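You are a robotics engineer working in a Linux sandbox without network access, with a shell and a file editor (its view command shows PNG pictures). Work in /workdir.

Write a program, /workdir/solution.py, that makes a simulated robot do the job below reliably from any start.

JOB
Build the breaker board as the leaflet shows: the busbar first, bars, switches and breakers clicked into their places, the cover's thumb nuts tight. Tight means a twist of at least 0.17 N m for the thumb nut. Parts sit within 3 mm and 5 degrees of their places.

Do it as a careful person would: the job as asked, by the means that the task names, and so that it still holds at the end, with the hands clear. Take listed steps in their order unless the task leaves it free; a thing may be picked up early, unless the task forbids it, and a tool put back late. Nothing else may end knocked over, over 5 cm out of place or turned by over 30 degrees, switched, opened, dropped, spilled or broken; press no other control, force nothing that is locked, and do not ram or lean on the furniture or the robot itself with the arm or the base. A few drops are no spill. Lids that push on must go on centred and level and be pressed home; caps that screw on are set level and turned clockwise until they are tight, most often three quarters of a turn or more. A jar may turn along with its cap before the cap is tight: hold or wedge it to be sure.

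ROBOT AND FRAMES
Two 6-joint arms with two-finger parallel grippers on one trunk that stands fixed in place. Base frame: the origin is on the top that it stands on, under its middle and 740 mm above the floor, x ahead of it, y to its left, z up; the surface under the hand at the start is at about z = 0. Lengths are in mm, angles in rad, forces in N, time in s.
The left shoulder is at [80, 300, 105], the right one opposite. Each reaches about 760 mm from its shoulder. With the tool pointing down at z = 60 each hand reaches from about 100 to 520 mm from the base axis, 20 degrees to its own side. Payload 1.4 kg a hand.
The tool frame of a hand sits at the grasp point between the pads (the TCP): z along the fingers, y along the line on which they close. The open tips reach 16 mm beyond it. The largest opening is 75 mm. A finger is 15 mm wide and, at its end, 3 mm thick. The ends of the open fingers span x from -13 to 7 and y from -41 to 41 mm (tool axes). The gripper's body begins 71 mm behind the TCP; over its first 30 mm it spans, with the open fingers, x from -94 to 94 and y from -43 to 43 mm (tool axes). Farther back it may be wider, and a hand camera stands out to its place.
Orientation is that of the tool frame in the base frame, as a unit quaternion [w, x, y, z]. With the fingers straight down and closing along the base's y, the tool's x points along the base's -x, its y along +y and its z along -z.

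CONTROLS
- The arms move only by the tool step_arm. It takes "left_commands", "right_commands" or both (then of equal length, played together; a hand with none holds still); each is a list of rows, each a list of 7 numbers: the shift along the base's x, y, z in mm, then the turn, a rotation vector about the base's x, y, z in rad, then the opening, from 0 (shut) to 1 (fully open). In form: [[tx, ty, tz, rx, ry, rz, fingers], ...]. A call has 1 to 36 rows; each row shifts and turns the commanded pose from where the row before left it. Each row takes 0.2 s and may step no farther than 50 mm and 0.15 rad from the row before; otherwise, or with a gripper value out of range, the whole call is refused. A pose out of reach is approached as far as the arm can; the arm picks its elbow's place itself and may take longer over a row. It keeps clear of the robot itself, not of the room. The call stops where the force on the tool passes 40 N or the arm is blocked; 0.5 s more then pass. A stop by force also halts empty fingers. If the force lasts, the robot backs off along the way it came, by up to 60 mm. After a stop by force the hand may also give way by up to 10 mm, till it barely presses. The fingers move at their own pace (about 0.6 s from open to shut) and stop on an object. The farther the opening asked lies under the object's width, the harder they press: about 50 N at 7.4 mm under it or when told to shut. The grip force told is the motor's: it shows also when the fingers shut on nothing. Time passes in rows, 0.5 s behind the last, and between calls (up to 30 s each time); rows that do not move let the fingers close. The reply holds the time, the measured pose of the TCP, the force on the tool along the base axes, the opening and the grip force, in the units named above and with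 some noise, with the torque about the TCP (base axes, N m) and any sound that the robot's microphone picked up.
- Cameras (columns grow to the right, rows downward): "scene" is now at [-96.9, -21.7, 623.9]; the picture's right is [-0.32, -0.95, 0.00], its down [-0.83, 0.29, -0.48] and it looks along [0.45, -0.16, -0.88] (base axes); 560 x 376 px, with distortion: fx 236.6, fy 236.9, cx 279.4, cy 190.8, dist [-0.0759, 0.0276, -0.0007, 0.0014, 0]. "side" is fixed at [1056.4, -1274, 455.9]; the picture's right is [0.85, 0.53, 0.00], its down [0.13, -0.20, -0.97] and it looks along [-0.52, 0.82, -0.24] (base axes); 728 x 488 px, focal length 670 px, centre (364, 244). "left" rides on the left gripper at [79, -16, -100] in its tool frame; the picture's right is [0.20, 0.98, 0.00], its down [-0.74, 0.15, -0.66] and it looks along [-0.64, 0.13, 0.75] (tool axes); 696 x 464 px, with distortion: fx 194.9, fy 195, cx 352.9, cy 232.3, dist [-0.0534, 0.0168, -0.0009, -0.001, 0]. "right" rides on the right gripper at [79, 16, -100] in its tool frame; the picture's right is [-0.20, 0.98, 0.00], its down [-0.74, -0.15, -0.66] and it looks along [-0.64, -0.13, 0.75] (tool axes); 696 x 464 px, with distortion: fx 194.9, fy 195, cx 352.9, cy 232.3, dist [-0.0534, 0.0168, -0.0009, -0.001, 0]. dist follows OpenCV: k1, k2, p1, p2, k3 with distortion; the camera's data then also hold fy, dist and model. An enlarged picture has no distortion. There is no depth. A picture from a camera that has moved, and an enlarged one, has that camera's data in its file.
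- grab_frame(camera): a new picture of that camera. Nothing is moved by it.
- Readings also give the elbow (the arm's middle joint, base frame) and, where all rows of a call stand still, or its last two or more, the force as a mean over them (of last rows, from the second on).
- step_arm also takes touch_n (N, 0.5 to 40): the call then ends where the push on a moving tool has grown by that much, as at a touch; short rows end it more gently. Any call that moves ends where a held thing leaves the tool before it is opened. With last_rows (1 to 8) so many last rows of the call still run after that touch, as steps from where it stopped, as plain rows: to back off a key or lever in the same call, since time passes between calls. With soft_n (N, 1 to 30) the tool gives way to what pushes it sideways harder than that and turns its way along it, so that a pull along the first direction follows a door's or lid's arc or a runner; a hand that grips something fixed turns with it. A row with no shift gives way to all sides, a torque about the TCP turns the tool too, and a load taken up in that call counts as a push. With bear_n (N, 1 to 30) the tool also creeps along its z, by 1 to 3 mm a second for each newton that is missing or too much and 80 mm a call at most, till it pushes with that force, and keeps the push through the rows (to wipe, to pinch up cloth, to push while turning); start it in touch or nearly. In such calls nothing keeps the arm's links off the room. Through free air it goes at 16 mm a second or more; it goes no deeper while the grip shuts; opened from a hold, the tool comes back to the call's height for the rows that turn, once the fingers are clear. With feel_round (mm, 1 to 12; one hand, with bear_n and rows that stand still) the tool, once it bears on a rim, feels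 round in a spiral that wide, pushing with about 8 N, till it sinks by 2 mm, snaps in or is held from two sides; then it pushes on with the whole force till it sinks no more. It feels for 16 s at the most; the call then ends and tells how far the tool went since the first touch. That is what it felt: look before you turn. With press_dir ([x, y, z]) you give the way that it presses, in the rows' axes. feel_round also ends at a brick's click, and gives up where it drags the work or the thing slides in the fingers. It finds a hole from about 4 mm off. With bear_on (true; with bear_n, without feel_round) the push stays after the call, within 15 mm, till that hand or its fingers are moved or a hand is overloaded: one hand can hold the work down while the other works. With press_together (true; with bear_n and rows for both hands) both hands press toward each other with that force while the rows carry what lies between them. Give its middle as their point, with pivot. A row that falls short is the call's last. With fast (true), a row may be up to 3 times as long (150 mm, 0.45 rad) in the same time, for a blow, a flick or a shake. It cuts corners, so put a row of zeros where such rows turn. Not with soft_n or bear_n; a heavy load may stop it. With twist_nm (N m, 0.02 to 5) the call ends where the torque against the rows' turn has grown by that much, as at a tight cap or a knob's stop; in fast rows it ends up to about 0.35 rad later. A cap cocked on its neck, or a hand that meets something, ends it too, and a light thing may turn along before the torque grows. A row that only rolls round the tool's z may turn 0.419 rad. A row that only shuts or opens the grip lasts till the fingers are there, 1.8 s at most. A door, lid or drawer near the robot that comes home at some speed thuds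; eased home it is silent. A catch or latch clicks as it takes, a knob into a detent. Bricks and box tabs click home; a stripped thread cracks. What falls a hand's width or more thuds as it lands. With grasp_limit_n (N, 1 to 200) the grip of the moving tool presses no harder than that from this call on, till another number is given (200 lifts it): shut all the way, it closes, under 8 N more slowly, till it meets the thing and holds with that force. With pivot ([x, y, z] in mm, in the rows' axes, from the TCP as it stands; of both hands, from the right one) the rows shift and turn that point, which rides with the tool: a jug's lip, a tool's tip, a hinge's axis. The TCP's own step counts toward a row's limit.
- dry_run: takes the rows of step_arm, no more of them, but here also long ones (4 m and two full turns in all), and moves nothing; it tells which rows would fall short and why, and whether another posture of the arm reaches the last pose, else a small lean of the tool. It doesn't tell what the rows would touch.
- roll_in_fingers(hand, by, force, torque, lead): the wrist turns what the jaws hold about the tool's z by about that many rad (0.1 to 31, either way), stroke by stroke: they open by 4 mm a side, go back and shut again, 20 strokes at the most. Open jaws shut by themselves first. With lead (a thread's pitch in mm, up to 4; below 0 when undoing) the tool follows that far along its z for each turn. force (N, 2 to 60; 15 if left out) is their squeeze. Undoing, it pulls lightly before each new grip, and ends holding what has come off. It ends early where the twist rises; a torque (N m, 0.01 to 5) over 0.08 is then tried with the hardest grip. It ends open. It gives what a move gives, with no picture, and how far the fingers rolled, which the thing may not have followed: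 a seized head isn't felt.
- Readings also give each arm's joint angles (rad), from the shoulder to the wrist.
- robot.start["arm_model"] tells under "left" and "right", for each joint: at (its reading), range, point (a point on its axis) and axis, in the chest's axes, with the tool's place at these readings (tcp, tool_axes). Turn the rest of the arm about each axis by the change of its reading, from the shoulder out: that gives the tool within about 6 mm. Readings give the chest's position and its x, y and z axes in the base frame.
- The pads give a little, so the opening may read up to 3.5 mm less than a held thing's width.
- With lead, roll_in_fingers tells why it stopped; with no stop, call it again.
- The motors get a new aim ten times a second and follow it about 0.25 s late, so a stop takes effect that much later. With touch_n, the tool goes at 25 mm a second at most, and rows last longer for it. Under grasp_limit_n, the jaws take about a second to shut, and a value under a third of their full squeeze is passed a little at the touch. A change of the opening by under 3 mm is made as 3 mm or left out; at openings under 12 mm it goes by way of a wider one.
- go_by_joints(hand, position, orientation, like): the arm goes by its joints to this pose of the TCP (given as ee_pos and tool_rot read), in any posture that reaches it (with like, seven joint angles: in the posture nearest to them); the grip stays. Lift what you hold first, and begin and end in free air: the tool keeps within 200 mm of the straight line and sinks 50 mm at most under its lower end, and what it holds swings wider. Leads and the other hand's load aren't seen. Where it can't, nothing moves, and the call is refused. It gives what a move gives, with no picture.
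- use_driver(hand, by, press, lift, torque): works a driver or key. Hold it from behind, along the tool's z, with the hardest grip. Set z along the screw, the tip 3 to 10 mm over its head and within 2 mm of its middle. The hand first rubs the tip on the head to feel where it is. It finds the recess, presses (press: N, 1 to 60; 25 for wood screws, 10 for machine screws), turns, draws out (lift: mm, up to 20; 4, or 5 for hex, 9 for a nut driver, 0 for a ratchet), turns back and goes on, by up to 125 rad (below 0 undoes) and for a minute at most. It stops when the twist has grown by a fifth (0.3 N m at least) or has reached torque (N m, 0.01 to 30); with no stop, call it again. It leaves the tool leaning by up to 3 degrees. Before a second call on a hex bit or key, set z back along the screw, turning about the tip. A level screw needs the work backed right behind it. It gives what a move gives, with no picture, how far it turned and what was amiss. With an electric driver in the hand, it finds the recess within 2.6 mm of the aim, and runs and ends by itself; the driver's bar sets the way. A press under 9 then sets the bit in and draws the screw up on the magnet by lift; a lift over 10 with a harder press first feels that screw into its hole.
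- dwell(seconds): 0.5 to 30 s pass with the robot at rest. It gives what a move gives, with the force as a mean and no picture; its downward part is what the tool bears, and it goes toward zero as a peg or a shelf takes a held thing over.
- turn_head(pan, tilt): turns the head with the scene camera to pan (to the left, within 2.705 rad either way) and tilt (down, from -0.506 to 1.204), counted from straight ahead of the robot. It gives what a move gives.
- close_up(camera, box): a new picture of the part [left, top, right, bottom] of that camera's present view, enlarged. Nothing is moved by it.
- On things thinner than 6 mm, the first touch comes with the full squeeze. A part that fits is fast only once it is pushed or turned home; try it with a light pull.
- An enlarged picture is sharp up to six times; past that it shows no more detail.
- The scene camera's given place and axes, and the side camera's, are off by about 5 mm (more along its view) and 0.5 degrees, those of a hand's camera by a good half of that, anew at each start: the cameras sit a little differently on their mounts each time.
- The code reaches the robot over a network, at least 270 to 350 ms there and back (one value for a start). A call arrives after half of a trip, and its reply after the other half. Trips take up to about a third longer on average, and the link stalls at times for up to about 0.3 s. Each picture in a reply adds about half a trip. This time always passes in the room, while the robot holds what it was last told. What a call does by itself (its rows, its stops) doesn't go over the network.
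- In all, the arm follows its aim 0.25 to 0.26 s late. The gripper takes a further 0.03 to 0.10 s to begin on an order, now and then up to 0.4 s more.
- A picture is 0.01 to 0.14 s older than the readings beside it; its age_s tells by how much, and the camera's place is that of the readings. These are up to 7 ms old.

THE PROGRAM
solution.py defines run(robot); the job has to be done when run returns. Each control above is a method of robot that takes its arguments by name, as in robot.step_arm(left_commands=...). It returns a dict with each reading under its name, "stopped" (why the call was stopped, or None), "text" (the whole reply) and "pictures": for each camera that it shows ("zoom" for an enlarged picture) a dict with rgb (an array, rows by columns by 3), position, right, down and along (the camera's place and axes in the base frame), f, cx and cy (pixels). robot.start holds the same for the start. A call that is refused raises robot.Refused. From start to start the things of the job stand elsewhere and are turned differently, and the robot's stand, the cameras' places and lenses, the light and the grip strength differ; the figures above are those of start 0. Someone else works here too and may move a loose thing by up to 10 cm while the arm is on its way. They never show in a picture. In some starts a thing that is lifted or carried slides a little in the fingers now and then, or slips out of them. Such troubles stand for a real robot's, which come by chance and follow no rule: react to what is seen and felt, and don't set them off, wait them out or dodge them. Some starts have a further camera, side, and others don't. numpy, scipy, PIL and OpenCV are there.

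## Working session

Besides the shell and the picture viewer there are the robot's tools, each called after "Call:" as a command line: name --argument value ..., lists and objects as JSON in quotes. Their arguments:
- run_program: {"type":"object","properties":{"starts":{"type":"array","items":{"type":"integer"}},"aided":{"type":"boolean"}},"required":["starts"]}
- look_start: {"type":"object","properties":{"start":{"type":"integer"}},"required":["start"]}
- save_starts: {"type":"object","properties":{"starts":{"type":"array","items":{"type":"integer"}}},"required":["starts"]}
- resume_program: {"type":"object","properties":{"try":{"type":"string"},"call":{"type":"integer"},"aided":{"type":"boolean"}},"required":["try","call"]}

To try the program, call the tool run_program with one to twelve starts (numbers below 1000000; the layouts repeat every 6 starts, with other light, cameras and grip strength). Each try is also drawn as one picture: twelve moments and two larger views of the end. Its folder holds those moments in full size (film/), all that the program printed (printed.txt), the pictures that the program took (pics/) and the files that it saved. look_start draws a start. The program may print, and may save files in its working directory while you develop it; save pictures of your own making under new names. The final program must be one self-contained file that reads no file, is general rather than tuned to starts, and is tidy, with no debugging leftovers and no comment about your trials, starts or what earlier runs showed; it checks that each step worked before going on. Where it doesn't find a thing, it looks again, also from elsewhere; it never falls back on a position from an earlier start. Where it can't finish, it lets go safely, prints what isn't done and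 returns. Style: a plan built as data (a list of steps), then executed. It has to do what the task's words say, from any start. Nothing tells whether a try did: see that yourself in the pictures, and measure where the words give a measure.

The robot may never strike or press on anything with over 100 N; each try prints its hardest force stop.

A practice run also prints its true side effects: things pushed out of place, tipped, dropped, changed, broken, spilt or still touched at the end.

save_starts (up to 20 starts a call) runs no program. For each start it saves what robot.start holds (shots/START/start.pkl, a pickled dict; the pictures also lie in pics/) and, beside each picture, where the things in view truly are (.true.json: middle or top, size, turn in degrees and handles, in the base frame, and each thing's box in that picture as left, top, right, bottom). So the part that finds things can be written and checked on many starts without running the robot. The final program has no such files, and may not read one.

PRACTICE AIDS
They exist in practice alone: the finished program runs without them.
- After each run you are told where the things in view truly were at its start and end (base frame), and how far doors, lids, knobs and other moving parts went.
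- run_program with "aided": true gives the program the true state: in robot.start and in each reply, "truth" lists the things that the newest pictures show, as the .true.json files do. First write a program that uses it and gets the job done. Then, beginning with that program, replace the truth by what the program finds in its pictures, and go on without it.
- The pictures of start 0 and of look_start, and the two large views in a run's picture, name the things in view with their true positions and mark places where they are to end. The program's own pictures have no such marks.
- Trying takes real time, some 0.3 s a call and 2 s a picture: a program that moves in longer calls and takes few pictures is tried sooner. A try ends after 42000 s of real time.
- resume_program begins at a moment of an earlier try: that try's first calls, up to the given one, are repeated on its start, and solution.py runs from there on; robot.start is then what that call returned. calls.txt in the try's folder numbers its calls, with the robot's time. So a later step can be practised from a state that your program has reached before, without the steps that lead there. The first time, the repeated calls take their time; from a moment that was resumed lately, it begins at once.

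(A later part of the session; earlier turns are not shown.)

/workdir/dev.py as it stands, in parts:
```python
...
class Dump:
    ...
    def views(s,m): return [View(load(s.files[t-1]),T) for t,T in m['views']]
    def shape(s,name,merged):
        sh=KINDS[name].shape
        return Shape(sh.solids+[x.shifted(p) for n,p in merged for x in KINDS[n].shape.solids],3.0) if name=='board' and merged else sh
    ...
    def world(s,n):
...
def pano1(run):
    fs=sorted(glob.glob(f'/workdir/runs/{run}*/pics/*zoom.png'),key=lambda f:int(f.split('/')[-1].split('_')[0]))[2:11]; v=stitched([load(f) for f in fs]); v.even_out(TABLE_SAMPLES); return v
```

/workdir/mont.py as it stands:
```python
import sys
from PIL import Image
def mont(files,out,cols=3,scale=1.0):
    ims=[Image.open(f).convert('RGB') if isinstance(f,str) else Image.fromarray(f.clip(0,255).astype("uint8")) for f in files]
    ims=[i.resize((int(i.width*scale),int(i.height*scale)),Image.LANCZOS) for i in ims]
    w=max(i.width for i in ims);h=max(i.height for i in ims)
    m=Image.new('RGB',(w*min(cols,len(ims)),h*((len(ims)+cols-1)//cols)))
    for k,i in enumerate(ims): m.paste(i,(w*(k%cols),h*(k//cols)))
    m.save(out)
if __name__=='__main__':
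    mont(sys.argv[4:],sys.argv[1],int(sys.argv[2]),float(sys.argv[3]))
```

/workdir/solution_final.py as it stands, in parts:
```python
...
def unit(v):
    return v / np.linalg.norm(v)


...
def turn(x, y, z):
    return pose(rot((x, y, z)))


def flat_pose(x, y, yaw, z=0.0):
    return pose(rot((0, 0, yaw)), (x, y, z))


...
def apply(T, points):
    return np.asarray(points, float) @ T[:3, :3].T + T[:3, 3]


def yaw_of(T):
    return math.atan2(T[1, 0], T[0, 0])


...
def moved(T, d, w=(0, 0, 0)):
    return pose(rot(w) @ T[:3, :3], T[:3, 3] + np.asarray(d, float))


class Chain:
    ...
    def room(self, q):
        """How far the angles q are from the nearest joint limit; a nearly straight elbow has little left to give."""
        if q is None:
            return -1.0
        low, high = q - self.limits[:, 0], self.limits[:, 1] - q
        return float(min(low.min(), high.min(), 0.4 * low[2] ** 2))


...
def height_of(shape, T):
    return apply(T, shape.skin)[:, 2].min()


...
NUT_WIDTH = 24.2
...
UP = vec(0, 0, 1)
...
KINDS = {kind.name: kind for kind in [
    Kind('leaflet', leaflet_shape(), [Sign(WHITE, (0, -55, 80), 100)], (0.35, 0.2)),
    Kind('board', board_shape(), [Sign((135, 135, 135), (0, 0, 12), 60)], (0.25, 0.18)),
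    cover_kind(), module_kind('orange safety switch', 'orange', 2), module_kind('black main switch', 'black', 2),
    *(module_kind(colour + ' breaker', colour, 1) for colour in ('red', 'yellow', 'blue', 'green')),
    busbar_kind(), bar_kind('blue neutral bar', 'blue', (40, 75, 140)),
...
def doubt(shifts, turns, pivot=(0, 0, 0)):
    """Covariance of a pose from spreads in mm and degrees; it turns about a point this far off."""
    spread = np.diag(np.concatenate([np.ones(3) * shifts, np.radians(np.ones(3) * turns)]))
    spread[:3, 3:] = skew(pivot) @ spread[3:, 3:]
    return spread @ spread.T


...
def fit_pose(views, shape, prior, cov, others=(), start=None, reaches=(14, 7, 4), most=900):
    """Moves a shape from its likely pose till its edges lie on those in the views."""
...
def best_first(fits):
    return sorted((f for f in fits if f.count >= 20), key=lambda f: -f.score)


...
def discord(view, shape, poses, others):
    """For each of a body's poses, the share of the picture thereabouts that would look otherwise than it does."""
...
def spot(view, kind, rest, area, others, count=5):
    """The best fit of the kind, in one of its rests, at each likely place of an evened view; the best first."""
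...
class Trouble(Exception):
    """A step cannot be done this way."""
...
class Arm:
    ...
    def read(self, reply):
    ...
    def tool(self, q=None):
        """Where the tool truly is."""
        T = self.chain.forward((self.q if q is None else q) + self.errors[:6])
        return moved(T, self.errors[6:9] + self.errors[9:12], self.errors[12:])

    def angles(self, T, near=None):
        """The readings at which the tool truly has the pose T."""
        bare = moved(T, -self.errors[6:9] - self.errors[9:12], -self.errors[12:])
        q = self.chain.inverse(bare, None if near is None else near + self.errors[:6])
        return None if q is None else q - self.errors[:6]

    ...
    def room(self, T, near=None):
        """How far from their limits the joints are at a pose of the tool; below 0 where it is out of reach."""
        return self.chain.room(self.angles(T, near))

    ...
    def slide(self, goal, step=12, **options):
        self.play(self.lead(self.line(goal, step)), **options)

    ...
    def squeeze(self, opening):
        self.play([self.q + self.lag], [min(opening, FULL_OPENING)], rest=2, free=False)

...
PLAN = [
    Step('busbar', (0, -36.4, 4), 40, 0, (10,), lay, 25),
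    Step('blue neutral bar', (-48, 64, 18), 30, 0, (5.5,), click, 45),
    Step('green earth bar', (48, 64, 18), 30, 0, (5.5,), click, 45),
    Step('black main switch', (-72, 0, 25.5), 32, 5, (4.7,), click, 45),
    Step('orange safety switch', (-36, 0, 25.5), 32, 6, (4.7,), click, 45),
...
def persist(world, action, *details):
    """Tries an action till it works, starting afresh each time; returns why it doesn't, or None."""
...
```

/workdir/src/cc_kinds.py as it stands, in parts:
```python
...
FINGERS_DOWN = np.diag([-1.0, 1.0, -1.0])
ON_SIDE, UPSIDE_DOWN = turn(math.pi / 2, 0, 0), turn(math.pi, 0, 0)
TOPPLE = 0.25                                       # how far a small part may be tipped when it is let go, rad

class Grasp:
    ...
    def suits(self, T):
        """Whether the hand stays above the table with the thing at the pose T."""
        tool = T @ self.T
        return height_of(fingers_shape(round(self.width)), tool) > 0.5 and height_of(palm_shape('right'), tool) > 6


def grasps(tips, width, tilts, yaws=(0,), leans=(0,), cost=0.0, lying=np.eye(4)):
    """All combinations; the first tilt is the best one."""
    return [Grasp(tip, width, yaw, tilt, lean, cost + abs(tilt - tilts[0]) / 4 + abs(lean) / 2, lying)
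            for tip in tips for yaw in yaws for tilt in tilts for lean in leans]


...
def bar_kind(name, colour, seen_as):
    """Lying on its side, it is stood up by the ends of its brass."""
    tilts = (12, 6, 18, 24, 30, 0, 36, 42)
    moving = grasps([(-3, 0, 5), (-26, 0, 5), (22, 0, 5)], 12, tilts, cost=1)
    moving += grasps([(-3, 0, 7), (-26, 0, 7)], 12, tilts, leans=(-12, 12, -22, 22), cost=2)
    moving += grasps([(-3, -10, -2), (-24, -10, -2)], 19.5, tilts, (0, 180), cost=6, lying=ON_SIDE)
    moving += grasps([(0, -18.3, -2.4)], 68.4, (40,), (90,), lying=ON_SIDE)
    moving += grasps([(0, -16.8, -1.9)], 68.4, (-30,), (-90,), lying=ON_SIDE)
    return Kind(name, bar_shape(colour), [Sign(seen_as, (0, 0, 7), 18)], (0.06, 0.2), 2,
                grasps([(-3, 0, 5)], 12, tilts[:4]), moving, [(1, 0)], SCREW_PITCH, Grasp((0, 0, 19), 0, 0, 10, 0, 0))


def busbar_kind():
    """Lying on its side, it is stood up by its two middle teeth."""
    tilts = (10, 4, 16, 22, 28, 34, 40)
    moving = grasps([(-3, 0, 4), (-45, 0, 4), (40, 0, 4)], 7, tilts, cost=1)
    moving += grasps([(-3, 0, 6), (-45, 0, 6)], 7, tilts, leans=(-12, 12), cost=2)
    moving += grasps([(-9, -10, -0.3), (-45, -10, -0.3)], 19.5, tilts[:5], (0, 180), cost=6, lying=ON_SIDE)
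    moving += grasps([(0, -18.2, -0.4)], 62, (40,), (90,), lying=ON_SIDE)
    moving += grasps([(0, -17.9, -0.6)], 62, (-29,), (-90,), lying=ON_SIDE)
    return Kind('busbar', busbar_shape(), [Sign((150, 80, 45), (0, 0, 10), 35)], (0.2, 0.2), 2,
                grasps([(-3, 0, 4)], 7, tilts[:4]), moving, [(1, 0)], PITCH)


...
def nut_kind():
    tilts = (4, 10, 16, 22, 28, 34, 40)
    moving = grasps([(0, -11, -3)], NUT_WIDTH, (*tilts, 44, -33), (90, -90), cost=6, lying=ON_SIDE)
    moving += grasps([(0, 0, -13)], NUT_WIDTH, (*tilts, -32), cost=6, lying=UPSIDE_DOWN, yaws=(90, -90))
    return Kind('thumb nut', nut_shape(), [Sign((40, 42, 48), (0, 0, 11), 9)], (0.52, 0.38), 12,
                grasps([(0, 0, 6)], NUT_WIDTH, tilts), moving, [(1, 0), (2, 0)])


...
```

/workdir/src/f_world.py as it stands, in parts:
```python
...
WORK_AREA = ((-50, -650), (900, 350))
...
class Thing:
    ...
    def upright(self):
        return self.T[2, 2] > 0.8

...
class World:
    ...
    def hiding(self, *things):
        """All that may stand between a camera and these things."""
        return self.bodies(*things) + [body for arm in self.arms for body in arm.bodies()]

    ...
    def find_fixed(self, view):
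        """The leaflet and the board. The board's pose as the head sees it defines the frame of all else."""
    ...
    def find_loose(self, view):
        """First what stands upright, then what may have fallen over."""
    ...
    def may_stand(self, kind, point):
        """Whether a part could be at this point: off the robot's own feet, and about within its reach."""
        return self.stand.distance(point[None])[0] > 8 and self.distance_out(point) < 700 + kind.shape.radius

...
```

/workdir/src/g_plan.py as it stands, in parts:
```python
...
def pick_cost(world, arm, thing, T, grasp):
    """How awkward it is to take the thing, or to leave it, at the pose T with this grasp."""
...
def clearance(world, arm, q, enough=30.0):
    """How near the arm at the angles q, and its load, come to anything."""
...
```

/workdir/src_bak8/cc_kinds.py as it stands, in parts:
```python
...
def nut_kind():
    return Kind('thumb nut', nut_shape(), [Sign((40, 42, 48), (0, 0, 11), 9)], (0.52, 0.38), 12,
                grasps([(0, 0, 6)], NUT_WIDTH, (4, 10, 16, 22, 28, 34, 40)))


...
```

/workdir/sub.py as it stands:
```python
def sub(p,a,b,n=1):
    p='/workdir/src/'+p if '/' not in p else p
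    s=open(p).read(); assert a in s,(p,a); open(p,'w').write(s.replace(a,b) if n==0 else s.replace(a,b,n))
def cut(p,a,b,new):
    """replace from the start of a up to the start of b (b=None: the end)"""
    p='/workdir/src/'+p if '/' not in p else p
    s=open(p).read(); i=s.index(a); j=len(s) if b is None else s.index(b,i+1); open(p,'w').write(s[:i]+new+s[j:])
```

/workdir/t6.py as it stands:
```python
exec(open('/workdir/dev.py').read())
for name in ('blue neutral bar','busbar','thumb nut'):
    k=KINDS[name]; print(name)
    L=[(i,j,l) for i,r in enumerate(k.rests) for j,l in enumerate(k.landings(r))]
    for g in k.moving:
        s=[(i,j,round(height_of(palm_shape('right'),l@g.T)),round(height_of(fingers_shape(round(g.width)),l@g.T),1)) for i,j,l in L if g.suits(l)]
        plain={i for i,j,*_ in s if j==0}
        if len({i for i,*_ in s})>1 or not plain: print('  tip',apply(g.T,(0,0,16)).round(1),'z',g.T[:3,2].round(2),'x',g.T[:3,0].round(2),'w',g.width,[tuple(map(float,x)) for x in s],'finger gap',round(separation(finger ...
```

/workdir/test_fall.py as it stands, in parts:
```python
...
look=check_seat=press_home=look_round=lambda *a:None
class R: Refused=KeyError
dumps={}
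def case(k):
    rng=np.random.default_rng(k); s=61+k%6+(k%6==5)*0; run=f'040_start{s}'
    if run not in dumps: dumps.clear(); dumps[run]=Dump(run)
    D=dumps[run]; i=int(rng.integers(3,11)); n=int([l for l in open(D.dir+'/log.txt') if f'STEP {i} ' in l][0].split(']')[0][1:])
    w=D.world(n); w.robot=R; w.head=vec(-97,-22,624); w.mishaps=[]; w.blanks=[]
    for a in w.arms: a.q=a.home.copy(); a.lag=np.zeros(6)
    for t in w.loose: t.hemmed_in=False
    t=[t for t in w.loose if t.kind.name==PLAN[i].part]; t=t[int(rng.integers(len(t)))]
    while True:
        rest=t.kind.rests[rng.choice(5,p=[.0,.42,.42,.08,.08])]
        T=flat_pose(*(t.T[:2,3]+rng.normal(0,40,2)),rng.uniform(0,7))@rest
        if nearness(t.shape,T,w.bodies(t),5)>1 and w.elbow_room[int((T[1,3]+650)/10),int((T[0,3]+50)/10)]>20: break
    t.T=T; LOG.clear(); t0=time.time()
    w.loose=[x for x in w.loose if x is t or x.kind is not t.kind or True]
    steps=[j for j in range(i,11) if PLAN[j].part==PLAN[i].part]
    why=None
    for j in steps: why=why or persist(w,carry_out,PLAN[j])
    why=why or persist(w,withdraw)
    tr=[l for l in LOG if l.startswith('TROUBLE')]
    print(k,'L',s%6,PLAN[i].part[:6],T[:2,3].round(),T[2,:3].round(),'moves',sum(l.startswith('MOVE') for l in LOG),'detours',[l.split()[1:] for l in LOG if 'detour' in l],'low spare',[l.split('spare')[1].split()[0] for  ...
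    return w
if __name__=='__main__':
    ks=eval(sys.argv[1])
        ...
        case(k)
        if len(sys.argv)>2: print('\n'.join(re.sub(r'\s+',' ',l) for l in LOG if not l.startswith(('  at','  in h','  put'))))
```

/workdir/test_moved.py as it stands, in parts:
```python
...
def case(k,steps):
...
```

View /workdir/pics/ly111.png

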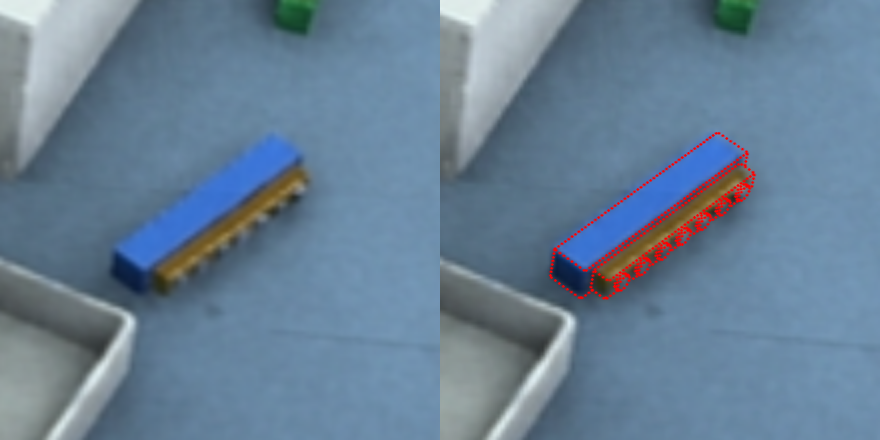

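```bash
cd /workdir && sed -e 's/i=int(rng.integers(3,11))/i=int(rng.choice(STEPS))/' -e 's/rest=t.kind.rests\[rng.choice(5,p=\[.0,.42,.42,.08,.08\])\]/rest=t.kind.rests[rng.integers(1,len(t.kind.rests))]/' -e 's/for j in range(i,11)/for j in range(i,14)/' -e 's/rng.normal(0,40,2)/rng.normal(0,25,2)/' -e "s/^dumps={}/dumps={}; STEPS=eval(sys.argv[2])/" -e 's/len(sys.argv)>2/len(sys.argv)>3/' test_fall.py > test_fall2.py && sed -i 's/by its two middle teeth/by its four middle teeth/' src/cc_kinds.py && (timeout 560 python3 test_fall2.py "range(0,18)" "[1,2]" > o1.txt 2>&1 & timeout 560 python3 test_fall2.py "range(100,112)" "[12,13]" > o2.txt 2>&1; wait); cat o1.txt o2.txt
```

```text
0 L 1 green  [ 536. -489.] [0. 1. 0.] moves 3 detours [] low spare [] ok {} 5s
6 L 1 blue n [ 514. -473.] [0. 1. 0.] moves 4 detours [] low spare [] ok {} 8s
Setback: the green earth bar cannot be grasped.
Setback: the green earth bar cannot be grasped.
Setback: the green earth bar cannot be grasped.
Setback: the green earth bar cannot be grasped.
Setback: the green earth bar cannot be grasped.
Setback: the green earth bar cannot be grasped.
Setback: the green earth bar cannot be grasped.
Setback: the green earth bar cannot be grasped.
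12 L 1 green  [ 557. -493.] [0. 1. 0.] moves 0 detours [] low spare [] FAIL {'the green earth bar cannot be grasped': 8} 7s
1 L 2 blue n [ 446. -318.] [0. 1. 0.] moves 3 detours [] low spare [] ok {} 5s
Setback: the green earth bar cannot be grasped.
Setback: the green earth bar cannot be grasped.
Setback: the green earth bar cannot be grasped.
Setback: the green earth bar cannot be grasped.
Setback: the green earth bar cannot be grasped.
Setback: the green earth bar cannot be grasped.
Setback: the green earth bar cannot be grasped.
Setback: the green earth bar cannot be grasped.
7 L 2 green  [ 553. -451.] [0. 1. 0.] moves 0 detours [] low spare [] FAIL {'the green earth bar cannot be grasped': 8} 8s
13 L 2 green  [ 469. -423.] [0. 1. 0.] moves 3 detours [] low spare [] ok {} 5s
2 L 3 green  [ 557. -488.] [0. 1. 0.] moves 3 detours [] low spare [] ok {} 6s
8 L 3 green  [ 550. -513.] [0. 1. 0.] moves 3 detours [] low spare [] ok {} 5s
14 L 3 blue n [ 485. -351.] [0. 1. 0.] moves 2 detours [] low spare [] ok {} 1s
3 L 4 green  [ 503. -390.] [0. 1. 0.] moves 3 detours [] low spare [] ok {} 6s
9 L 4 blue n [ 501. -354.] [0. 1. 0.] moves 2 detours [] low spare [] ok {} 2s
15 L 4 green  [ 576. -421.] [0. 1. 0.] moves 3 detours [] low spare [] ok {} 6s
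4 L 5 green  [ 549. -440.] [0. 1. 0.] moves 2 detours [] low spare [] ok {} 2s
Setback: the green earth bar cannot be grasped.
Setback: the green earth bar cannot be grasped.
Setback: the green earth bar cannot be grasped.
Setback: the green earth bar cannot be grasped.
Setback: the green earth bar cannot be grasped.
Setback: the green earth bar cannot be grasped.
Setback: the green earth bar cannot be grasped.
Setback: the green earth bar cannot be grasped.
10 L 5 green  [ 557. -463.] [0. 1. 0.] moves 1 detours [] low spare [] FAIL {'the green earth bar cannot be grasped': 8} 5s
Setback: the green earth bar cannot be grasped.
Setback: the green earth bar cannot be grasped.
Setback: the green earth bar cannot be grasped.
Setback: the green earth bar cannot be grasped.
Setback: the green earth bar cannot be grasped.
Setback: the green earth bar cannot be grasped.
Setback: the green earth bar cannot be grasped.
Setback: the green earth bar cannot be grasped.
16 L 5 green  [ 540. -461.] [0. 1. 0.] moves 1 detours [] low spare [] FAIL {'the green earth bar cannot be grasped': 8} 5s
5 L 0 green  [ 550. -422.] [0. 1. 0.] moves 3 detours [] low spare [] ok {} 7s
11 L 0 blue n [ 479. -333.] [0. 1. 0.] moves 3 detours [] low spare [] ok {} 5s
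17 L 0 green  [ 595. -433.] [0. 1. 0.] moves 3 detours [] low spare [] ok {} 7s
102 L 1 thumb  [ 349. -352.] [ 0.  0. -1.] moves 4 detours [] low spare [] ok {} 61s
108 L 1 thumb  [ 299. -320.] [ 0.  0. -1.] moves 4 detours [] low spare [] ok {} 34s
103 L 2 thumb  [ 320. -284.] [0. 1. 0.] moves 2 detours [] low spare [] ok {} 4s
109 L 2 thumb  [ 378. -309.] [ 0.  0. -1.] moves 3 detours [] low spare [] ok {} 25s
104 L 3 thumb  [ 272. -203.] [ 0.  0. -1.] moves 3 detours [] low spare [] ok {} 15s
110 L 3 thumb  [ 261. -156.] [ 0.  0. -1.] moves 3 detours [] low spare [] ok {} 17s
105 L 4 thumb  [281. -53.] [ 0.  0. -1.] moves 4 detours [] low spare [] ok {} 29s
111 L 4 thumb  [ 294. -249.] [ 0.  0. -1.] moves 4 detours [] low spare ['-3.2'] ok {} 35s
100 L 5 thumb  [ 298. -218.] [ 0.  0. -1.] moves 3 detours [] low spare [] ok {} 23s
106 L 5 thumb  [ 299. -225.] [ 0.  0. -1.] moves 3 detours [] low spare [] ok {} 24s
101 L 0 thumb  [ 323. -260.] [ 0.  0. -1.] moves 4 detours [] low spare [] ok {} 44s
107 L 0 thumb  [ 306. -234.] [ 0.  0. -1.] moves 4 detours [] low spare [] ok {} 40s
```

```bash
cd /workdir && cat > t8.py <<'E'
import sys; sys.argv=['x','[]','[1,2]']
exec(open('/workdir/test_fall2.py').read().split("if __name__")[0])
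print=lambda *a,_p=print,**k: None if str(a[0]).startswith('Setback') else _p(*a,**k)
for k in (12,7,10,16):
    w=case(k)
    print('\n'.join(re.sub(r'\s+',' ',l) for l in LOG if l.startswith(('MOVE'))))
    t=[t for t in w.loose if 'green earth' in t.kind.name][0]; a=w.arms[0]
    out=t.T[:3,3]-a.chain.points[0]; print('r',np.linalg.norm(out[:2]).round(),'bar axis vs radial',round(np.degrees(yaw_of(t.T)-math.atan2(out[1],out[0]))),'top dir . out',(t.T[:3,2]@unit(out*(1,1,0))).round(2), t.T[2,:3].round(1))
    for g in t.kind.moving:
        for tw in t.kind.twins:
            T=t.T@tw
            if g.suits(T):
                r=a.room(T@g.T)
                if r>-0.1: print('   ',apply(g.T,(0,0,16)).round(),g.width,(T@g.T)[:3,2].round(2),'room',round(r,2),pick_cost(w,a,t,T,g))
E
python3 t8.py 2>&1 | cut -c1-170 | head -90
```

```text
12 L 1 green  [ 557. -493.] [0. 1. 0.] moves 0 detours [] low spare [] FAIL {'the green earth bar cannot be grasped': 8} 7s

r 533.0 bar axis vs radial 93 top dir . out 1.0 [0. 1. 0.]
7 L 2 green  [ 553. -451.] [0. 1. 0.] moves 0 detours [] low spare [] FAIL {'the green earth bar cannot be grasped': 8} 7s

r 515.0 bar axis vs radial 107 top dir . out 0.95 [0. 1. 0.]
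    [-3. -2. 10.] 19.5 [-0. -0. -1.] room 0.04 inf
    [-3. -2. 10.] 19.5 [ 0.   -0.31 -0.95] room 0.05 inf
    [-3. -2. 10.] 19.5 [ 0.   -0.41 -0.91] room 0.12 inf
    [-3. -2. 10.] 19.5 [ 0.   -0.5  -0.87] room 0.18 inf
    [-3. -2. 10.] 19.5 [ 0.   -0.59 -0.81] room 0.22 inf
    [-3. -2. 10.] 19.5 [ 0.   -0.67 -0.74] room 0.26 inf
    [-24.  -2.  10.] 19.5 [ 0.   -0.41 -0.91] room 0.08 inf
    [-24.  -2.  10.] 19.5 [ 0.   -0.5  -0.87] room 0.15 inf
    [-24.  -2.  10.] 19.5 [ 0.   -0.59 -0.81] room 0.21 inf
    [-24.  -2.  10.] 19.5 [ 0.   -0.67 -0.74] room 0.26 inf
10 L 5 green  [ 557. -463.] [0. 1. 0.] moves 1 detours [] low spare [] FAIL {'the green earth bar cannot be grasped': 8} 5s
MOVE cover [ 663.58 -364.05] right cost 10.1 tip [ -3. -48. 68.] tilt 42 w 14 [ 340. -440.]
r 523.0 bar axis vs radial 78 top dir . out 0.98 [0. 1. 0.]
16 L 5 green  [ 540. -461.] [0. 1. 0.] moves 1 detours [] low spare [] FAIL {'the green earth bar cannot be grasped': 8} 5s
MOVE cover [ 663.58 -364.05] right cost 10.0 tip [ -3. -48. 68.] tilt 42 w 14 [ 340. -440.]
r 506.0 bar axis vs radial 81 top dir . out 0.99 [0. 1. 0.]
```

```bash
cd /workdir && cat > t9.py <<'E'
exec(open('/workdir/dev.py').read())
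import sys,time
def log(*a): pass
for run in eval(sys.argv[1]):
    v=pano1(run); w=Dump('040_start66').world(15); w.fixed=[]; w.loose=[]; w.board=None
    for a in w.arms: a.q=a.home.copy()
    w.find_fixed(v); w.find_loose(v); out=[]
    for t in list(w.loose):
        if t.kind.name in ('thumb nut','busbar') or 'bar' in t.kind.name:
            others=w.hiding(t); row=[]
            for rest in t.kind.rests:
                fs=spot(v,t.kind,rest,WORK_AREA,others)
                near=[f.score for f in fs if np.linalg.norm(f.T[:2,3]-t.T[:2,3])<30]; far=[f.score for f in fs if np.linalg.norm(f.T[:2,3]-t.T[:2,3])>=30 and w.may_stand(t.kind,f.T[:3,3])]
                row.append(f'{max(near,default=0):.2f}/{max(far,default=0):.2f}')
            out.append(t.kind.name[:5]+' '+' '.join(row))
    print(run,' | '.join(out),flush=True)
E
(timeout 570 python3 t9.py "['049_start%d'%s for s in range(200,206)]" > o1.txt 2>&1 & timeout 570 python3 t9.py "['049_start%d'%s for s in range(206,212)]" > o2.txt 2>&1; wait); cat o1.txt o2.txt
```

```text
049_start200 busba 0.51/0.00 0.16/0.00 | blue  0.15/0.00 0.04/0.02 | green 0.38/0.01 0.14/0.01 | thumb 0.86/0.31 0.74/0.49 0.81/0.35 | thumb 0.86/0.31 0.83/0.49 0.81/0.35
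049_start201 busba 0.56/0.00 0.27/0.00 | blue  0.38/0.01 0.22/0.01 | green 0.33/0.01 0.13/0.00 | thumb 0.90/0.31 0.81/0.41 0.89/0.39 | thumb 0.87/0.31 0.73/0.41 0.89/0.39
049_start202 busba 0.48/0.00 0.29/0.00 | blue  0.30/0.02 0.08/0.00 | green 0.46/0.04 0.33/0.00 | thumb 0.85/0.38 0.80/0.50 0.84/0.47 | thumb 0.73/0.38 0.59/0.50 0.73/0.47
049_start203 busba 0.41/0.00 0.21/0.00 | blue  0.20/0.00 0.04/0.03 | green 0.35/0.01 0.10/0.00 | thumb 0.90/0.31 0.89/0.40 0.88/0.38 | thumb 0.88/0.31 0.84/0.40 0.87/0.38
049_start204 busba 0.42/0.00 0.22/0.00 | blue  0.33/0.00 0.11/0.01 | green 0.23/0.01 0.04/0.00 | thumb 0.88/0.36 0.86/0.44 0.88/0.51 | thumb 0.87/0.36 0.88/0.44 0.86/0.51
049_start205 busba 0.39/0.00 0.18/0.00 | blue  0.15/0.03 0.04/0.03 | green 0.26/0.01 0.04/0.01 | thumb 0.85/0.35 0.75/0.42 0.83/0.43 | thumb 0.84/0.35 0.81/0.42 0.79/0.43
049_start206 busba 0.43/0.00 0.14/0.00 | blue  0.12/0.00 0.03/0.00 | green 0.36/0.01 0.11/0.00 | thumb 0.82/0.26 0.73/0.43 0.77/0.31 | thumb 0.80/0.26 0.76/0.43 0.69/0.31
049_start207 busba 0.53/0.00 0.30/0.00 | blue  0.35/0.00 0.21/0.00 | green 0.25/0.05 0.12/0.06 | thumb 0.86/0.34 0.76/0.44 0.84/0.34 | thumb 0.84/0.34 0.71/0.44 0.84/0.34
049_start208 busba 0.55/0.00 0.27/0.00 | blue  0.33/0.00 0.09/0.02 | green 0.51/0.00 0.39/0.00 | thumb 0.76/0.34 0.67/0.43 0.69/0.37 | thumb 0.68/0.34 0.57/0.43 0.65/0.37
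049_start209 busba 0.43/0.00 0.21/0.00 | blue  0.25/0.02 0.05/0.02 | green 0.39/0.02 0.11/0.04 | thumb 0.88/0.36 0.86/0.42 0.87/0.36 | thumb 0.87/0.36 0.83/0.42 0.89/0.36
049_start210 busba 0.39/0.00 0.25/0.00 | blue  0.34/0.00 0.15/0.00 | green 0.27/0.01 0.05/0.00 | thumb 0.89/0.31 0.82/0.44 0.87/0.36 | thumb 0.83/0.31 0.82/0.44 0.75/0.36
049_start211 busba 0.37/0.00 0.22/0.00 | blue  0.12/0.01 0.04/0.00 | green 0.19/0.01 0.03/0.00 | thumb 0.89/0.35 0.90/0.42 0.89/0.38 | thumb 0.89/0.35 0.83/0.42 0.89/0.38
```

```bash
cd /workdir && cat > t10.py <<'E'
exec(open('/workdir/dev.py').read())
import sys,time
def log(*a): pass
K=KINDS['thumb nut']
for run in eval(sys.argv[1]):
    D=Dump(run)
    ms=[m for m in D.matches if m['name']=='thumb nut' and m['prior'][2,3]<4 and m['fit'] and len(m['views'])>1]
    for m in ms[:4]:
        vs=D.views(m); oth=D.others(m); T0=m['fit'][0]; c=apply(T0,K.shape.middle); res=[]
        cov=m['cov']+doubt((3,3,0),(0,0,12))
        for rest in K.rests:
            yaws=np.arange(0,math.tau/(12 if abs(rest[2,2])>.5 else 1)-.1,math.radians(30))
            fs=best_first(fit_pose(vs,K.shape,flat_pose(*c[:2],y,T0[2,3])@rest,cov,oth,None,(14,10,6,4,3),600) for y in yaws)
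            res.append(fs[0])
        print(run,m['n'],round(m['fit'][1],2),[round(f.score,2) for f in res],discord(vs[1],K.shape,[f.T for f in res],oth).round(2),flush=True)
E
ls runs | grep -E "^04[3789]" | tr '\n' ' '; timeout 570 python3 t10.py "['047_start%d'%s for s in range(112,116)]+['043_start84','043_start85']"
```

```text
043_start84 043_start85 043_start86 043_start87 043_start88 043_start89 047_start112 047_start113 047_start114 047_start115 048_start112 048_start115 049_start200 049_start201 049_start202 049_start203 049_start204 049_start205 049_start206 049_start207 049_start208 049_start209 049_start210 049_start211 047_start112 1115 0.82 [0.82, 0.58, 0.83] [0.25 0.29 0.26]
047_start112 1120 0.83 [0.83, 0.66, 0.82] [0.2  0.25 0.24]
047_start112 1376 0.58 [0.58, 0.52, 0.38] [0.27 0.26 0.28]
047_start112 1379 0.56 [0.56, 0.54, 0.37] [0.31 0.29 0.33]
047_start113 909 0.84 [0.84, 0.55, 0.85] [0.27 0.3  0.26]
047_start113 912 0.84 [0.84, 0.62, 0.85] [0.21 0.25 0.22]
047_start113 1141 0.88 [0.88, 0.7, 0.82] [0.12 0.12 0.13]
047_start113 1148 0.88 [0.88, 0.63, 0.77] [0.12 0.13 0.15]
047_start114 936 0.78 [0.78, 0.52, 0.79] [0.19 0.24 0.24]
047_start114 939 0.81 [0.71, 0.6, 0.71] [0.2  0.23 0.24]
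047_start114 1200 0.75 [0.75, 0.58, 0.65] [0.2  0.19 0.22]
047_start114 1205 0.72 [0.74, 0.56, 0.59] [0.26 0.25 0.32]
047_start115 993 0.86 [0.86, 0.69, 0.8] [0.18 0.18 0.23]
047_start115 998 0.85 [0.84, 0.6, 0.75] [0.18 0.19 0.25]
047_start115 1247 0.84 [0.84, 0.65, 0.8] [0.18 0.2  0.24]
047_start115 1250 0.81 [0.81, 0.54, 0.71] [0.22 0.21 0.3 ]
043_start84 1274 0.83 [0.7, 0.54, 0.71] [0.19 0.22 0.22]
043_start84 1277 0.8 [0.72, 0.63, 0.75] [0.21 0.25 0.25]
043_start84 1394 0.7 [0.7, 0.6, 0.61] [0.23 0.23 0.27]
043_start84 1397 0.69 [0.69, 0.55, 0.58] [0.27 0.26 0.28]
043_start85 1359 0.86 [0.86, 0.71, 0.8] [0.12 0.12 0.15]
043_start85 1368 0.83 [0.83, 0.54, 0.73] [0.12 0.12 0.17]
043_start85 1485 0.86 [0.86, 0.67, 0.79] [0.13 0.13 0.16]
043_start85 1490 0.82 [0.82, 0.57, 0.72] [0.16 0.14 0.2 ]
```

```bash
cd /workdir && cp src_bak8/f_world.py src/f_world.py && cat > t.py <<'E'
from sub import *
f='src/cc_kinds.py'
sub(f,"ON_SIDE, UPSIDE_DOWN = turn(math.pi / 2, 0, 0), turn(math.pi, 0, 0)\n","ON_SIDE = turn(math.pi / 2, 0, 0)\n")
sub(f,"""    tilts = (4, 10, 16, 22, 28, 34, 40)
    moving = grasps([(0, -11, -3)], NUT_WIDTH, (*tilts, 44, -33), (90, -90), cost=6, lying=ON_SIDE)
    moving += grasps([(0, 0, -13)], NUT_WIDTH, (*tilts, -32), cost=6, lying=UPSIDE_DOWN, yaws=(90, -90))
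""","")
sub(f,"grasps([(0, 0, 6)], NUT_WIDTH, tilts), moving, [(1, 0), (2, 0)])","grasps([(0, 0, 6)], NUT_WIDTH, (4, 10, 16, 22, 28, 34, 40)))")
sub(f,"""    moving += grasps([(0, -18.3, -2.4)]""","""    moving += grasps([(-3, -10, -0.5)], 19.5, tilts, (0, 180), (-12, 12), cost=6, lying=ON_SIDE)
    moving += grasps([(0, -18.3, -2.4)]""")
E
PYTHONPATH=. python3 t.py && sed -i "s/for name in ('blue neutral bar','busbar','thumb nut')/for name in ('blue neutral bar','busbar')/" t6.py && python3 t6.py | cut -c1-220; sed -i 's/^class R: /print=lambda *a,_p=print,**k: None if str(a[0]).startswith("Setback") else _p(*a,**k)\nclass R: /' test_fall2.py; (timeout 560 python3 test_fall2.py "range(0,36)" "[1,2]" > o1.txt 2>&1 & timeout 560 python3 test_fall2.py "range(100,124)" "[0]" > o2.txt 2>&1; wait); grep -c " ok " o1.txt o2.txt; grep -v " ok {}" o1.txt o2.txt
```

```text
blue neutral bar
  tip [-3.  0.  7.] z [ 0.21 -0.37 -0.91] x [-0.98 -0.08 -0.19] w 12 [(0.0, 0.0, 52.0, 4.0), (0.0, 1.0, 69.0, 6.7), (0.0, 2.0, 35.0, 4.1), (1.0, 2.0, 9.0, 1.8)] finger gap 0.1
  tip [-3.  0.  7.] z [ 0.1  -0.37 -0.92] x [-0.99 -0.04 -0.1 ] w 12 [(0.0, 0.0, 54.0, 4.4), (0.0, 1.0, 71.0, 7.1), (0.0, 2.0, 36.0, 4.4), (1.0, 2.0, 10.0, 1.7)] finger gap 0.1
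  tip [-3.  0.  7.] z [ 0.31 -0.36 -0.88] x [-0.95 -0.12 -0.29] w 12 [(0.0, 0.0, 50.0, 3.6), (0.0, 1.0, 67.0, 6.3), (0.0, 2.0, 33.0, 3.8), (1.0, 2.0, 8.0, 1.9)] finger gap 0.1
  tip [-3.  0.  7.] z [ 0.   -0.37 -0.93] x [-1.  0.  0.] w 12 [(0.0, 0.0, 55.0, 4.8), (0.0, 1.0, 72.0, 7.5), (0.0, 2.0, 37.0, 4.7), (1.0, 2.0, 11.0, 1.6)] finger gap 0.1
  tip [-3.  0.  7.] z [ 0.67 -0.28 -0.69] x [-0.74 -0.25 -0.62] w 12 [(0.0, 1.0, 14.0, 4.9)] finger gap 0.2
  tip [-26.   0.   7.] z [ 0.21 -0.37 -0.91] x [-0.98 -0.08 -0.19] w 12 [(0.0, 0.0, 52.0, 4.0), (0.0, 1.0, 69.0, 6.7), (0.0, 2.0, 35.0, 4.1), (1.0, 2.0, 9.0, 1.8)] finger gap 0.0
  tip [-26.   0.   7.] z [ 0.1  -0.37 -0.92] x [-0.99 -0.04 -0.1 ] w 12 [(0.0, 0.0, 54.0, 4.4), (0.0, 1.0, 71.0, 7.1), (0.0, 2.0, 36.0, 4.4), (1.0, 2.0, 10.0, 1.7)] finger gap 0.2
  tip [-26.   0.   7.] z [ 0.31 -0.36 -0.88] x [-0.95 -0.12 -0.29] w 12 [(0.0, 0.0, 50.0, 3.6), (0.0, 1.0, 67.0, 6.3), (0.0, 2.0, 33.0, 3.8), (1.0, 2.0, 8.0, 1.9)] finger gap 0.0
  tip [-26.   0.   7.] z [ 0.   -0.37 -0.93] x [-1.  0.  0.] w 12 [(0.0, 0.0, 55.0, 4.8), (0.0, 1.0, 72.0, 7.5), (0.0, 2.0, 37.0, 4.7), (1.0, 2.0, 11.0, 1.6)] finger gap 0.1
  tip [-26.   0.   7.] z [ 0.67 -0.28 -0.69] x [-0.74 -0.25 -0.62] w 12 [(0.0, 1.0, 14.0, 4.9)] finger gap 0.1
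  tip [-3.  -0.5 10. ] z [ 0.67 -0.73  0.15] x [-0.74 -0.65  0.14] w 19.5 [(1.0, 1.0, 16.0, 2.9)] finger gap 0.8
  tip [-3.  -0.5 10. ] z [ 0.67 -0.73 -0.15] x [-0.74 -0.65 -0.14] w 19.5 [(1.0, 2.0, 17.0, 4.7)] finger gap 0.6
  tip [-3.  -0.5 10. ] z [-0.67 -0.73 -0.15] x [ 0.74 -0.65 -0.14] w 19.5 [(1.0, 2.0, 18.0, 4.7)] finger gap 0.6
  tip [-3.  -0.5 10. ] z [-0.67 -0.73  0.15] x [ 0.74 -0.65  0.14] w 19.5 [(1.0, 1.0, 15.0, 2.9)] finger gap 1.0
  tip [ 0.  -2.4 18.3] z [ 0.   -0.77 -0.64] x [-0.   -0.64  0.77] w 68.4 [(0.0, 1.0, 22.0, 15.8), (1.0, 0.0, 19.0, 1.2), (1.0, 2.0, 57.0, 6.4)] finger gap 0.6
  tip [ 0.  -1.9 16.8] z [-0.   -0.87 -0.5 ] x [-0.    0.5  -0.87] w 68.4 [(0.0, 1.0, 19.0, 14.5), (1.0, 0.0, 19.0, 1.9), (1.0, 2.0, 51.0, 7.0)] finger gap 0.8
busbar
  tip [ 0.  -0.4 18.2] z [ 0.   -0.77 -0.64] x [-0.   -0.64  0.77] w 62 [(0.0, 1.0, 21.0, 15.6), (1.0, 0.0, 18.0, 0.6), (1.0, 2.0, 56.0, 5.8)] finger gap 0.4
  tip [ 0.  -0.6 17.9] z [-0.   -0.87 -0.48] x [-0.    0.48 -0.87] w 62 [(0.0, 1.0, 17.0, 15.2), (1.0, 0.0, 19.0, 0.6), (1.0, 2.0, 52.0, 6.0)] finger gap 0.5
o1.txt:36
o2.txt:24
```

```bash
cd /workdir && cat > exp/tipbar.py <<'E'
MAX_TROUBLES = 20
_lift, TIPPED = lift, collections.Counter()
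_move_part = move_part
RNG = None
def lift(world, arm):
    """practice only: lays the bars over, low above the table, to rehearse standing them up again"""
    global RNG
    RNG = RNG or np.random.default_rng(int(abs(SPY.start['right_ee_pos'][2]) * 1000))
    thing = arm.held; key = thing.kind.name
    if not thing.upright(): TIPPED[key] = 9
    _lift(world, arm)
    if key.endswith('bar') and TIPPED[key] < 2 and thing.upright():
        TIPPED[key] += 1
        T = arm.tool()
        for sign in RNG.permutation([1, -1]):
            goal = moved(T, (0, 0, 0), thing.T[:3, 0] * sign * 0.65)
            goal = moved(goal, (16 - height_of(thing.shape, goal @ thing.in_hand)) * UP)
            q = arm.angles(goal, arm.q)
            if arm.chain.room(q) > 0.02 and clearance(world, arm, q) > 9:
                arm.slide(goal); arm.held = None; arm.squeeze(45); log('TIPPED', thing.kind.name)
                raise Trouble('practice: laid over')
def main(world):
    why = persist(world, prepare)
    for step in PLAN[:3]:
        why = why or persist(world, carry_out, step)
    persist(world, withdraw)
    print('why', why)
E
./mk exp/tipbar.py
```

```text
(no output)
```

Call:
run_program --starts '[120,121,122]' --aided true

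```text
start 120: the program ran to its end; ended at 660 s after 323 calls; force stops 0; side effects: none; picture: runs/050_start120/film.png
truly, at the start (base frame, mm): comb busbar middle [437.0, -408.0, 10.0], turned -21.0 degrees; breaker board cover middle [661.0, -305.0, 41.0], turned -43.0 degrees; blue neutral bar middle [491.0, -336.0, 10.0], turned -57.0 degrees; green earth bar middle [594.0, -419.0, 10.0], turned -34.0 degrees; black main switch middle [326.0, 147.0, 37.0], turned -11.0 degrees; orange safety switch middle [213.0, -238.0, 37.0], turned -66.0 degrees; red breaker middle [219.0, -54.0, 37.0], turned -54.0 degrees; yellow breaker middle [360.0, 1.0, 37.0], turned -58.0 degrees; yellow breaker middle [123.0, 44.0, 37.0], turned -71.0 degrees; blue breaker middle [126.0, -107.0, 37.0], turned -72.0 degrees; blue breaker middle [220.0, 194.0, 37.0], turned -43.0 degrees; green breaker middle [335.0, 50.0, 37.0], turned -49.0 degrees; thumb nut middle [300.0, -280.0, 9.0], turned -62.0 degrees; thumb nut middle [367.0, -284.0, 9.0], turned -48.0 degrees; torch middle [297.0, 410.0, 22.0], turned -25.0 degrees; leaflet middle [639.0, 34.0, 133.0], turned -44.0 degrees
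truly, at the end (base frame, mm): comb busbar middle [479.0, -460.0, 4.0], turned -34.0 degrees; breaker board cover middle [661.0, -305.0, 41.0], turned -43.0 degrees; blue neutral bar middle [491.0, -336.0, 10.0], turned -57.0 degrees; green earth bar middle [594.0, -419.0, 10.0], turned -34.0 degrees; black main switch middle [326.0, 147.0, 37.0], turned -11.0 degrees; orange safety switch middle [213.0, -238.0, 37.0], turned -66.0 degrees; red breaker middle [219.0, -54.0, 37.0], turned -54.0 degrees; yellow breaker middle [360.0, 1.0, 37.0], turned -58.0 degrees; yellow breaker middle [123.0, 44.0, 37.0], turned -71.0 degrees; blue breaker middle [126.0, -107.0, 37.0], turned -72.0 degrees; blue breaker middle [220.0, 194.0, 37.0], turned -43.0 degrees; green breaker middle [335.0, 50.0, 37.0], turned -49.0 degrees; thumb nut middle [300.0, -280.0, 9.0], turned -62.0 degrees; thumb nut middle [367.0, -284.0, 9.0], turned -48.0 degrees; torch middle [297.0, 410.0, 22.0], turned -25.0 degrees; leaflet middle [639.0, 34.0, 133.0], turned -44.0 degrees
[35] TROUBLE practice: laid over
Setback: practice: laid over.
[66] TROUBLE practice: laid over
Setback: practice: laid over.
[137] TROUBLE the fingers missed the busbar
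Setback: the fingers missed the busbar.
[177] TROUBLE the fingers missed the busbar
Setback: the fingers missed the busbar.
[208] TROUBLE the fingers missed the busbar
Setback: the fingers missed the busbar.
[241] TROUBLE the fingers missed the busbar
Setback: the fingers missed the busbar.
[302] TROUBLE the fingers missed the busbar
Setback: the fingers missed the busbar.
[320] TROUBLE the busbar is not where it was
Setback: the busbar is not where it was.
why the busbar is not where it was
calls 323 pics 176 sim 660s real 755s cpu 248s built 0

start 121: the program ran to its end; ended at 639 s after 333 calls; force stops 0; side effects: none; picture: runs/050_start121/film.png
truly, at the start (base frame, mm): comb busbar middle [339.0, -476.0, 10.0], turned -59.0 degrees; breaker board cover middle [636.0, -340.0, 41.0], turned -42.0 degrees; blue neutral bar middle [468.0, -399.0, 10.0], turned -45.0 degrees; green earth bar middle [534.0, -513.0, 10.0], turned -39.0 degrees; black main switch middle [251.0, 72.0, 37.0], turned -30.0 degrees; orange safety switch middle [128.0, -158.0, 37.0], turned -37.0 degrees; red breaker middle [36.0, -86.0, 37.0], turned -53.0 degrees; yellow breaker middle [200.0, -57.0, 37.0], turned -27.0 degrees; yellow breaker middle [59.0, 113.0, 37.0], turned -73.0 degrees; blue breaker middle [240.0, -100.0, 37.0], turned -28.0 degrees; blue breaker middle [111.0, -2.0, 37.0], turned -29.0 degrees; green breaker middle [184.0, 124.0, 37.0], turned -67.0 degrees; thumb nut middle [266.0, -270.0, 9.0], turned -37.0 degrees; thumb nut middle [320.0, -323.0, 9.0], turned -39.0 degrees; torch middle [262.0, 375.0, 22.0], turned -25.0 degrees; leaflet middle [648.0, -26.0, 133.0], turned -46.0 degrees
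truly, at the end (base frame, mm): comb busbar middle [340.0, -513.0, 4.0], turned 2.0 degrees; breaker board cover middle [636.0, -340.0, 41.0], turned -42.0 degrees; blue neutral bar middle [468.0, -399.0, 10.0], turned -45.0 degrees; green earth bar middle [534.0, -513.0, 10.0], turned -39.0 degrees; black main switch middle [251.0, 72.0, 37.0], turned -30.0 degrees; orange safety switch middle [128.0, -158.0, 37.0], turned -37.0 degrees; red breaker middle [36.0, -86.0, 37.0], turned -53.0 degrees; yellow breaker middle [200.0, -57.0, 37.0], turned -27.0 degrees; yellow breaker middle [59.0, 113.0, 37.0], turned -73.0 degrees; blue breaker middle [240.0, -100.0, 37.0], turned -28.0 degrees; blue breaker middle [111.0, -2.0, 37.0], turned -29.0 degrees; green breaker middle [184.0, 124.0, 37.0], turned -67.0 degrees; thumb nut middle [266.0, -270.0, 9.0], turned -37.0 degrees; thumb nut middle [320.0, -323.0, 9.0], turned -39.0 degrees; torch middle [262.0, 375.0, 22.0], turned -25.0 degrees; leaflet middle [648.0, -26.0, 133.0], turned -46.0 degrees
[35] TROUBLE practice: laid over
Setback: practice: laid over.
[64] TROUBLE the fingers missed the busbar
Setback: the fingers missed the busbar.
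[93] TROUBLE the fingers missed the busbar
Setback: the fingers missed the busbar.
[156] TROUBLE the fingers missed the busbar
Setback: the fingers missed the busbar.
[184] TROUBLE the fingers missed the busbar
Setback: the fingers missed the busbar.
[226] TROUBLE the fingers missed the busbar
Setback: the fingers missed the busbar.
[259] TROUBLE the fingers missed the busbar
Setback: the fingers missed the busbar.
[330] TROUBLE the fingers missed the busbar
Setback: the fingers missed the busbar.
why the fingers missed the busbar
calls 333 pics 179 sim 639s real 738s cpu 244s built 0

start 122: the program ran to its end; ended at 674 s after 365 calls; force stops 0; side effects: none; picture: runs/050_start122/film.png
truly, at the start (base frame, mm): comb busbar middle [376.0, -443.0, 10.0], turned -40.0 degrees; breaker board cover middle [665.0, -325.0, 41.0], turned -51.0 degrees; blue neutral bar middle [430.0, -337.0, 10.0], turned -37.0 degrees; green earth bar middle [556.0, -447.0, 10.0], turned -52.0 degrees; black main switch middle [261.0, 43.0, 37.0], turned -41.0 degrees; orange safety switch middle [213.0, -216.0, 37.0], turned -62.0 degrees; red breaker middle [110.0, 21.0, 37.0], turned -65.0 degrees; yellow breaker middle [375.0, 37.0, 37.0], turned -46.0 degrees; yellow breaker middle [58.0, 90.0, 37.0], turned -66.0 degrees; blue breaker middle [153.0, -20.0, 37.0], turned -31.0 degrees; blue breaker middle [278.0, 195.0, 37.0], turned -63.0 degrees; green breaker middle [354.0, 105.0, 37.0], turned -45.0 degrees; thumb nut middle [288.0, -248.0, 9.0], turned -64.0 degrees; thumb nut middle [353.0, -311.0, 9.0], turned -60.0 degrees; torch middle [297.0, 410.0, 22.0], turned -25.0 degrees; leaflet middle [638.0, 48.0, 133.0], turned -46.0 degrees
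truly, at the end (base frame, mm): comb busbar middle [298.0, -479.0, 4.0], turned -26.0 degrees; breaker board cover middle [665.0, -325.0, 41.0], turned -51.0 degrees; blue neutral bar middle [430.0, -337.0, 10.0], turned -37.0 degrees; green earth bar middle [556.0, -447.0, 10.0], turned -52.0 degrees; black main switch middle [261.0, 43.0, 37.0], turned -41.0 degrees; orange safety switch middle [213.0, -216.0, 37.0], turned -62.0 degrees; red breaker middle [110.0, 21.0, 37.0], turned -65.0 degrees; yellow breaker middle [375.0, 37.0, 37.0], turned -46.0 degrees; yellow breaker middle [58.0, 90.0, 37.0], turned -66.0 degrees; blue breaker middle [153.0, -20.0, 37.0], turned -31.0 degrees; blue breaker middle [278.0, 195.0, 37.0], turned -63.0 degrees; green breaker middle [354.0, 105.0, 37.0], turned -45.0 degrees; thumb nut middle [288.0, -248.0, 9.0], turned -64.0 degrees; thumb nut middle [353.0, -311.0, 9.0], turned -60.0 degrees; torch middle [297.0, 410.0, 22.0], turned -25.0 degrees; leaflet middle [638.0, 48.0, 133.0], turned -46.0 degrees
[36] TROUBLE practice: laid over
Setback: practice: laid over.
[102] TROUBLE the fingers missed the busbar
Setback: the fingers missed the busbar.
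[134] TROUBLE the fingers missed the busbar
Setback: the fingers missed the busbar.
[165] TROUBLE the fingers missed the busbar
Setback: the fingers missed the busbar.
[192] TROUBLE the fingers missed the busbar
Setback: the fingers missed the busbar.
[265] TROUBLE the fingers missed the busbar
Setback: the fingers missed the busbar.
[299] TROUBLE the fingers missed the busbar
Setback: the fingers missed the busbar.
[362] TROUBLE the fingers missed the busbar
Setback: the fingers missed the busbar.
why the fingers missed the busbar
calls 365 pics 206 sim 673s real 770s cpu 237s built 0
```

```bash
cd /workdir && ./lg 050 121 36 160 | cut -c1-200 | grep -v "find\|travel" | head -70; cat > t.py <<'E'
exec(open('/workdir/dev.py').read())
for s in (120,121,122):
    D=Dump(f'050_start{s}')
    L=open(D.dir+'/log.txt').read().split('\n')
    ns=[int(l.split(']')[0][1:]) for l in L if 'TROUBLE the fingers missed' in l]
    print(s,[(c[0],c[3]['right_width']) for c in D.calls if c[0] in ns])
E
python3 t.py
```

```text
[49] STEP 0 busbar t=89 
[49] MOVE busbar [318.9 -473.4] right cost 3.8 tip [0. -1. 18.] tilt 61 lean 0 w 62 [340.3 -497.6] 
[55] match busbar [(0.55, 543)] [-2.7 2.6 -5.5 0.8 0.2 -0. ] 
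[60] match busbar [(0.58, 517)] [-0.1 1.1 0.4 0.4 -0. -0. ] 
[63] at grasp [0.4 -0.1 -0.7 0.1 0.2 0.2] [3.5 -0.1 2.9] 
[64] TROUBLE the fingers missed the busbar 
[78] STEP 0 busbar t=148 
[78] MOVE busbar [317.6 -475.3] right cost 6.5 tip [0. -1. 18.] tilt 61 lean 0 w 62 [340.3 -497.6] 
[82] match busbar [(0.55, 545)] [-2.2 0.6 -5.3 0.5 0.1 0.2] 
[86] match busbar [(0.58, 515)] [-0.7 0.3 -2. 0.4 -0.3 0. ] 
[92] at grasp [1.3 -0.1 -0.3 -0.3 -0.1 -0.1] [0. 1. 4.6] 
[93] TROUBLE the fingers missed the busbar 
[107] STEP 0 busbar t=212 
[107] MOVE busbar [312.6 -480.3] right cost 8.6 tip [-45. -0. 10.] tilt 90 lean 0 w 20 [340.9 -479.9] 
[111] match busbar [(0.48, 650)] [-5.2 0.5 -2.4 0.3 -0. -0.8] 
[115] match busbar [(0.47, 626)] [0.4 -0.5 -0.8 0.2 0.1 0. ] 
[118] at grasp [0.9 0. 0.1 0.4 -0.2 0. ] [-1.4 1.3 -1.2] 
[123] match busbar [(0.47, 603)] [-0.7 0.4 -0.2 -0.1 0.2 -0.3] 
[123] in hand [-1.1 0.5 -0.2 -0.6 0.3 -0.1] 18.9 
[127] match busbar [(0.52, 594)] [-0. 0.3 0.1 0.2 -0. -0. ] 
[129] put down [4.4 0.6 2.4 -1. 0.2 1.4] [-2.3 1.4 3. ] 
[135] match busbar [(0.53, 632)] [0.2 -0.8 -0.4 0.4 0.1 -1.1] 
[135] MOVE busbar [336.3 -477.7] right cost 3.8 tip [0. -1. 18.] tilt 61 lean 0 w 62 [340.3 -497.6] 
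[141] match busbar [(0.56, 540)] [0.6 -1.8 0.1 0.3 0.3 0.4] 
[147] match busbar [(0.56, 520)] [1.5 0. -1.7 0.3 -0.4 0. ] 
[155] at grasp [1.2 -0.4 -0.2 0.1 -0.1 0.1] [0.6 -1.5 1.2] 
[156] TROUBLE the fingers missed the busbar 
120 [(137, 0.0), (177, 0.0), (208, 0.0), (241, 0.0), (302, 0.0)]
121 [(64, 0.0), (93, 0.0), (156, 0.0), (184, 0.0), (226, 0.0), (259, 0.0), (330, 0.0)]
122 [(102, 0.0), (134, 0.0), (165, 0.0), (192, 0.0), (265, 0.0), (299, 0.0), (362, 0.0)]
```

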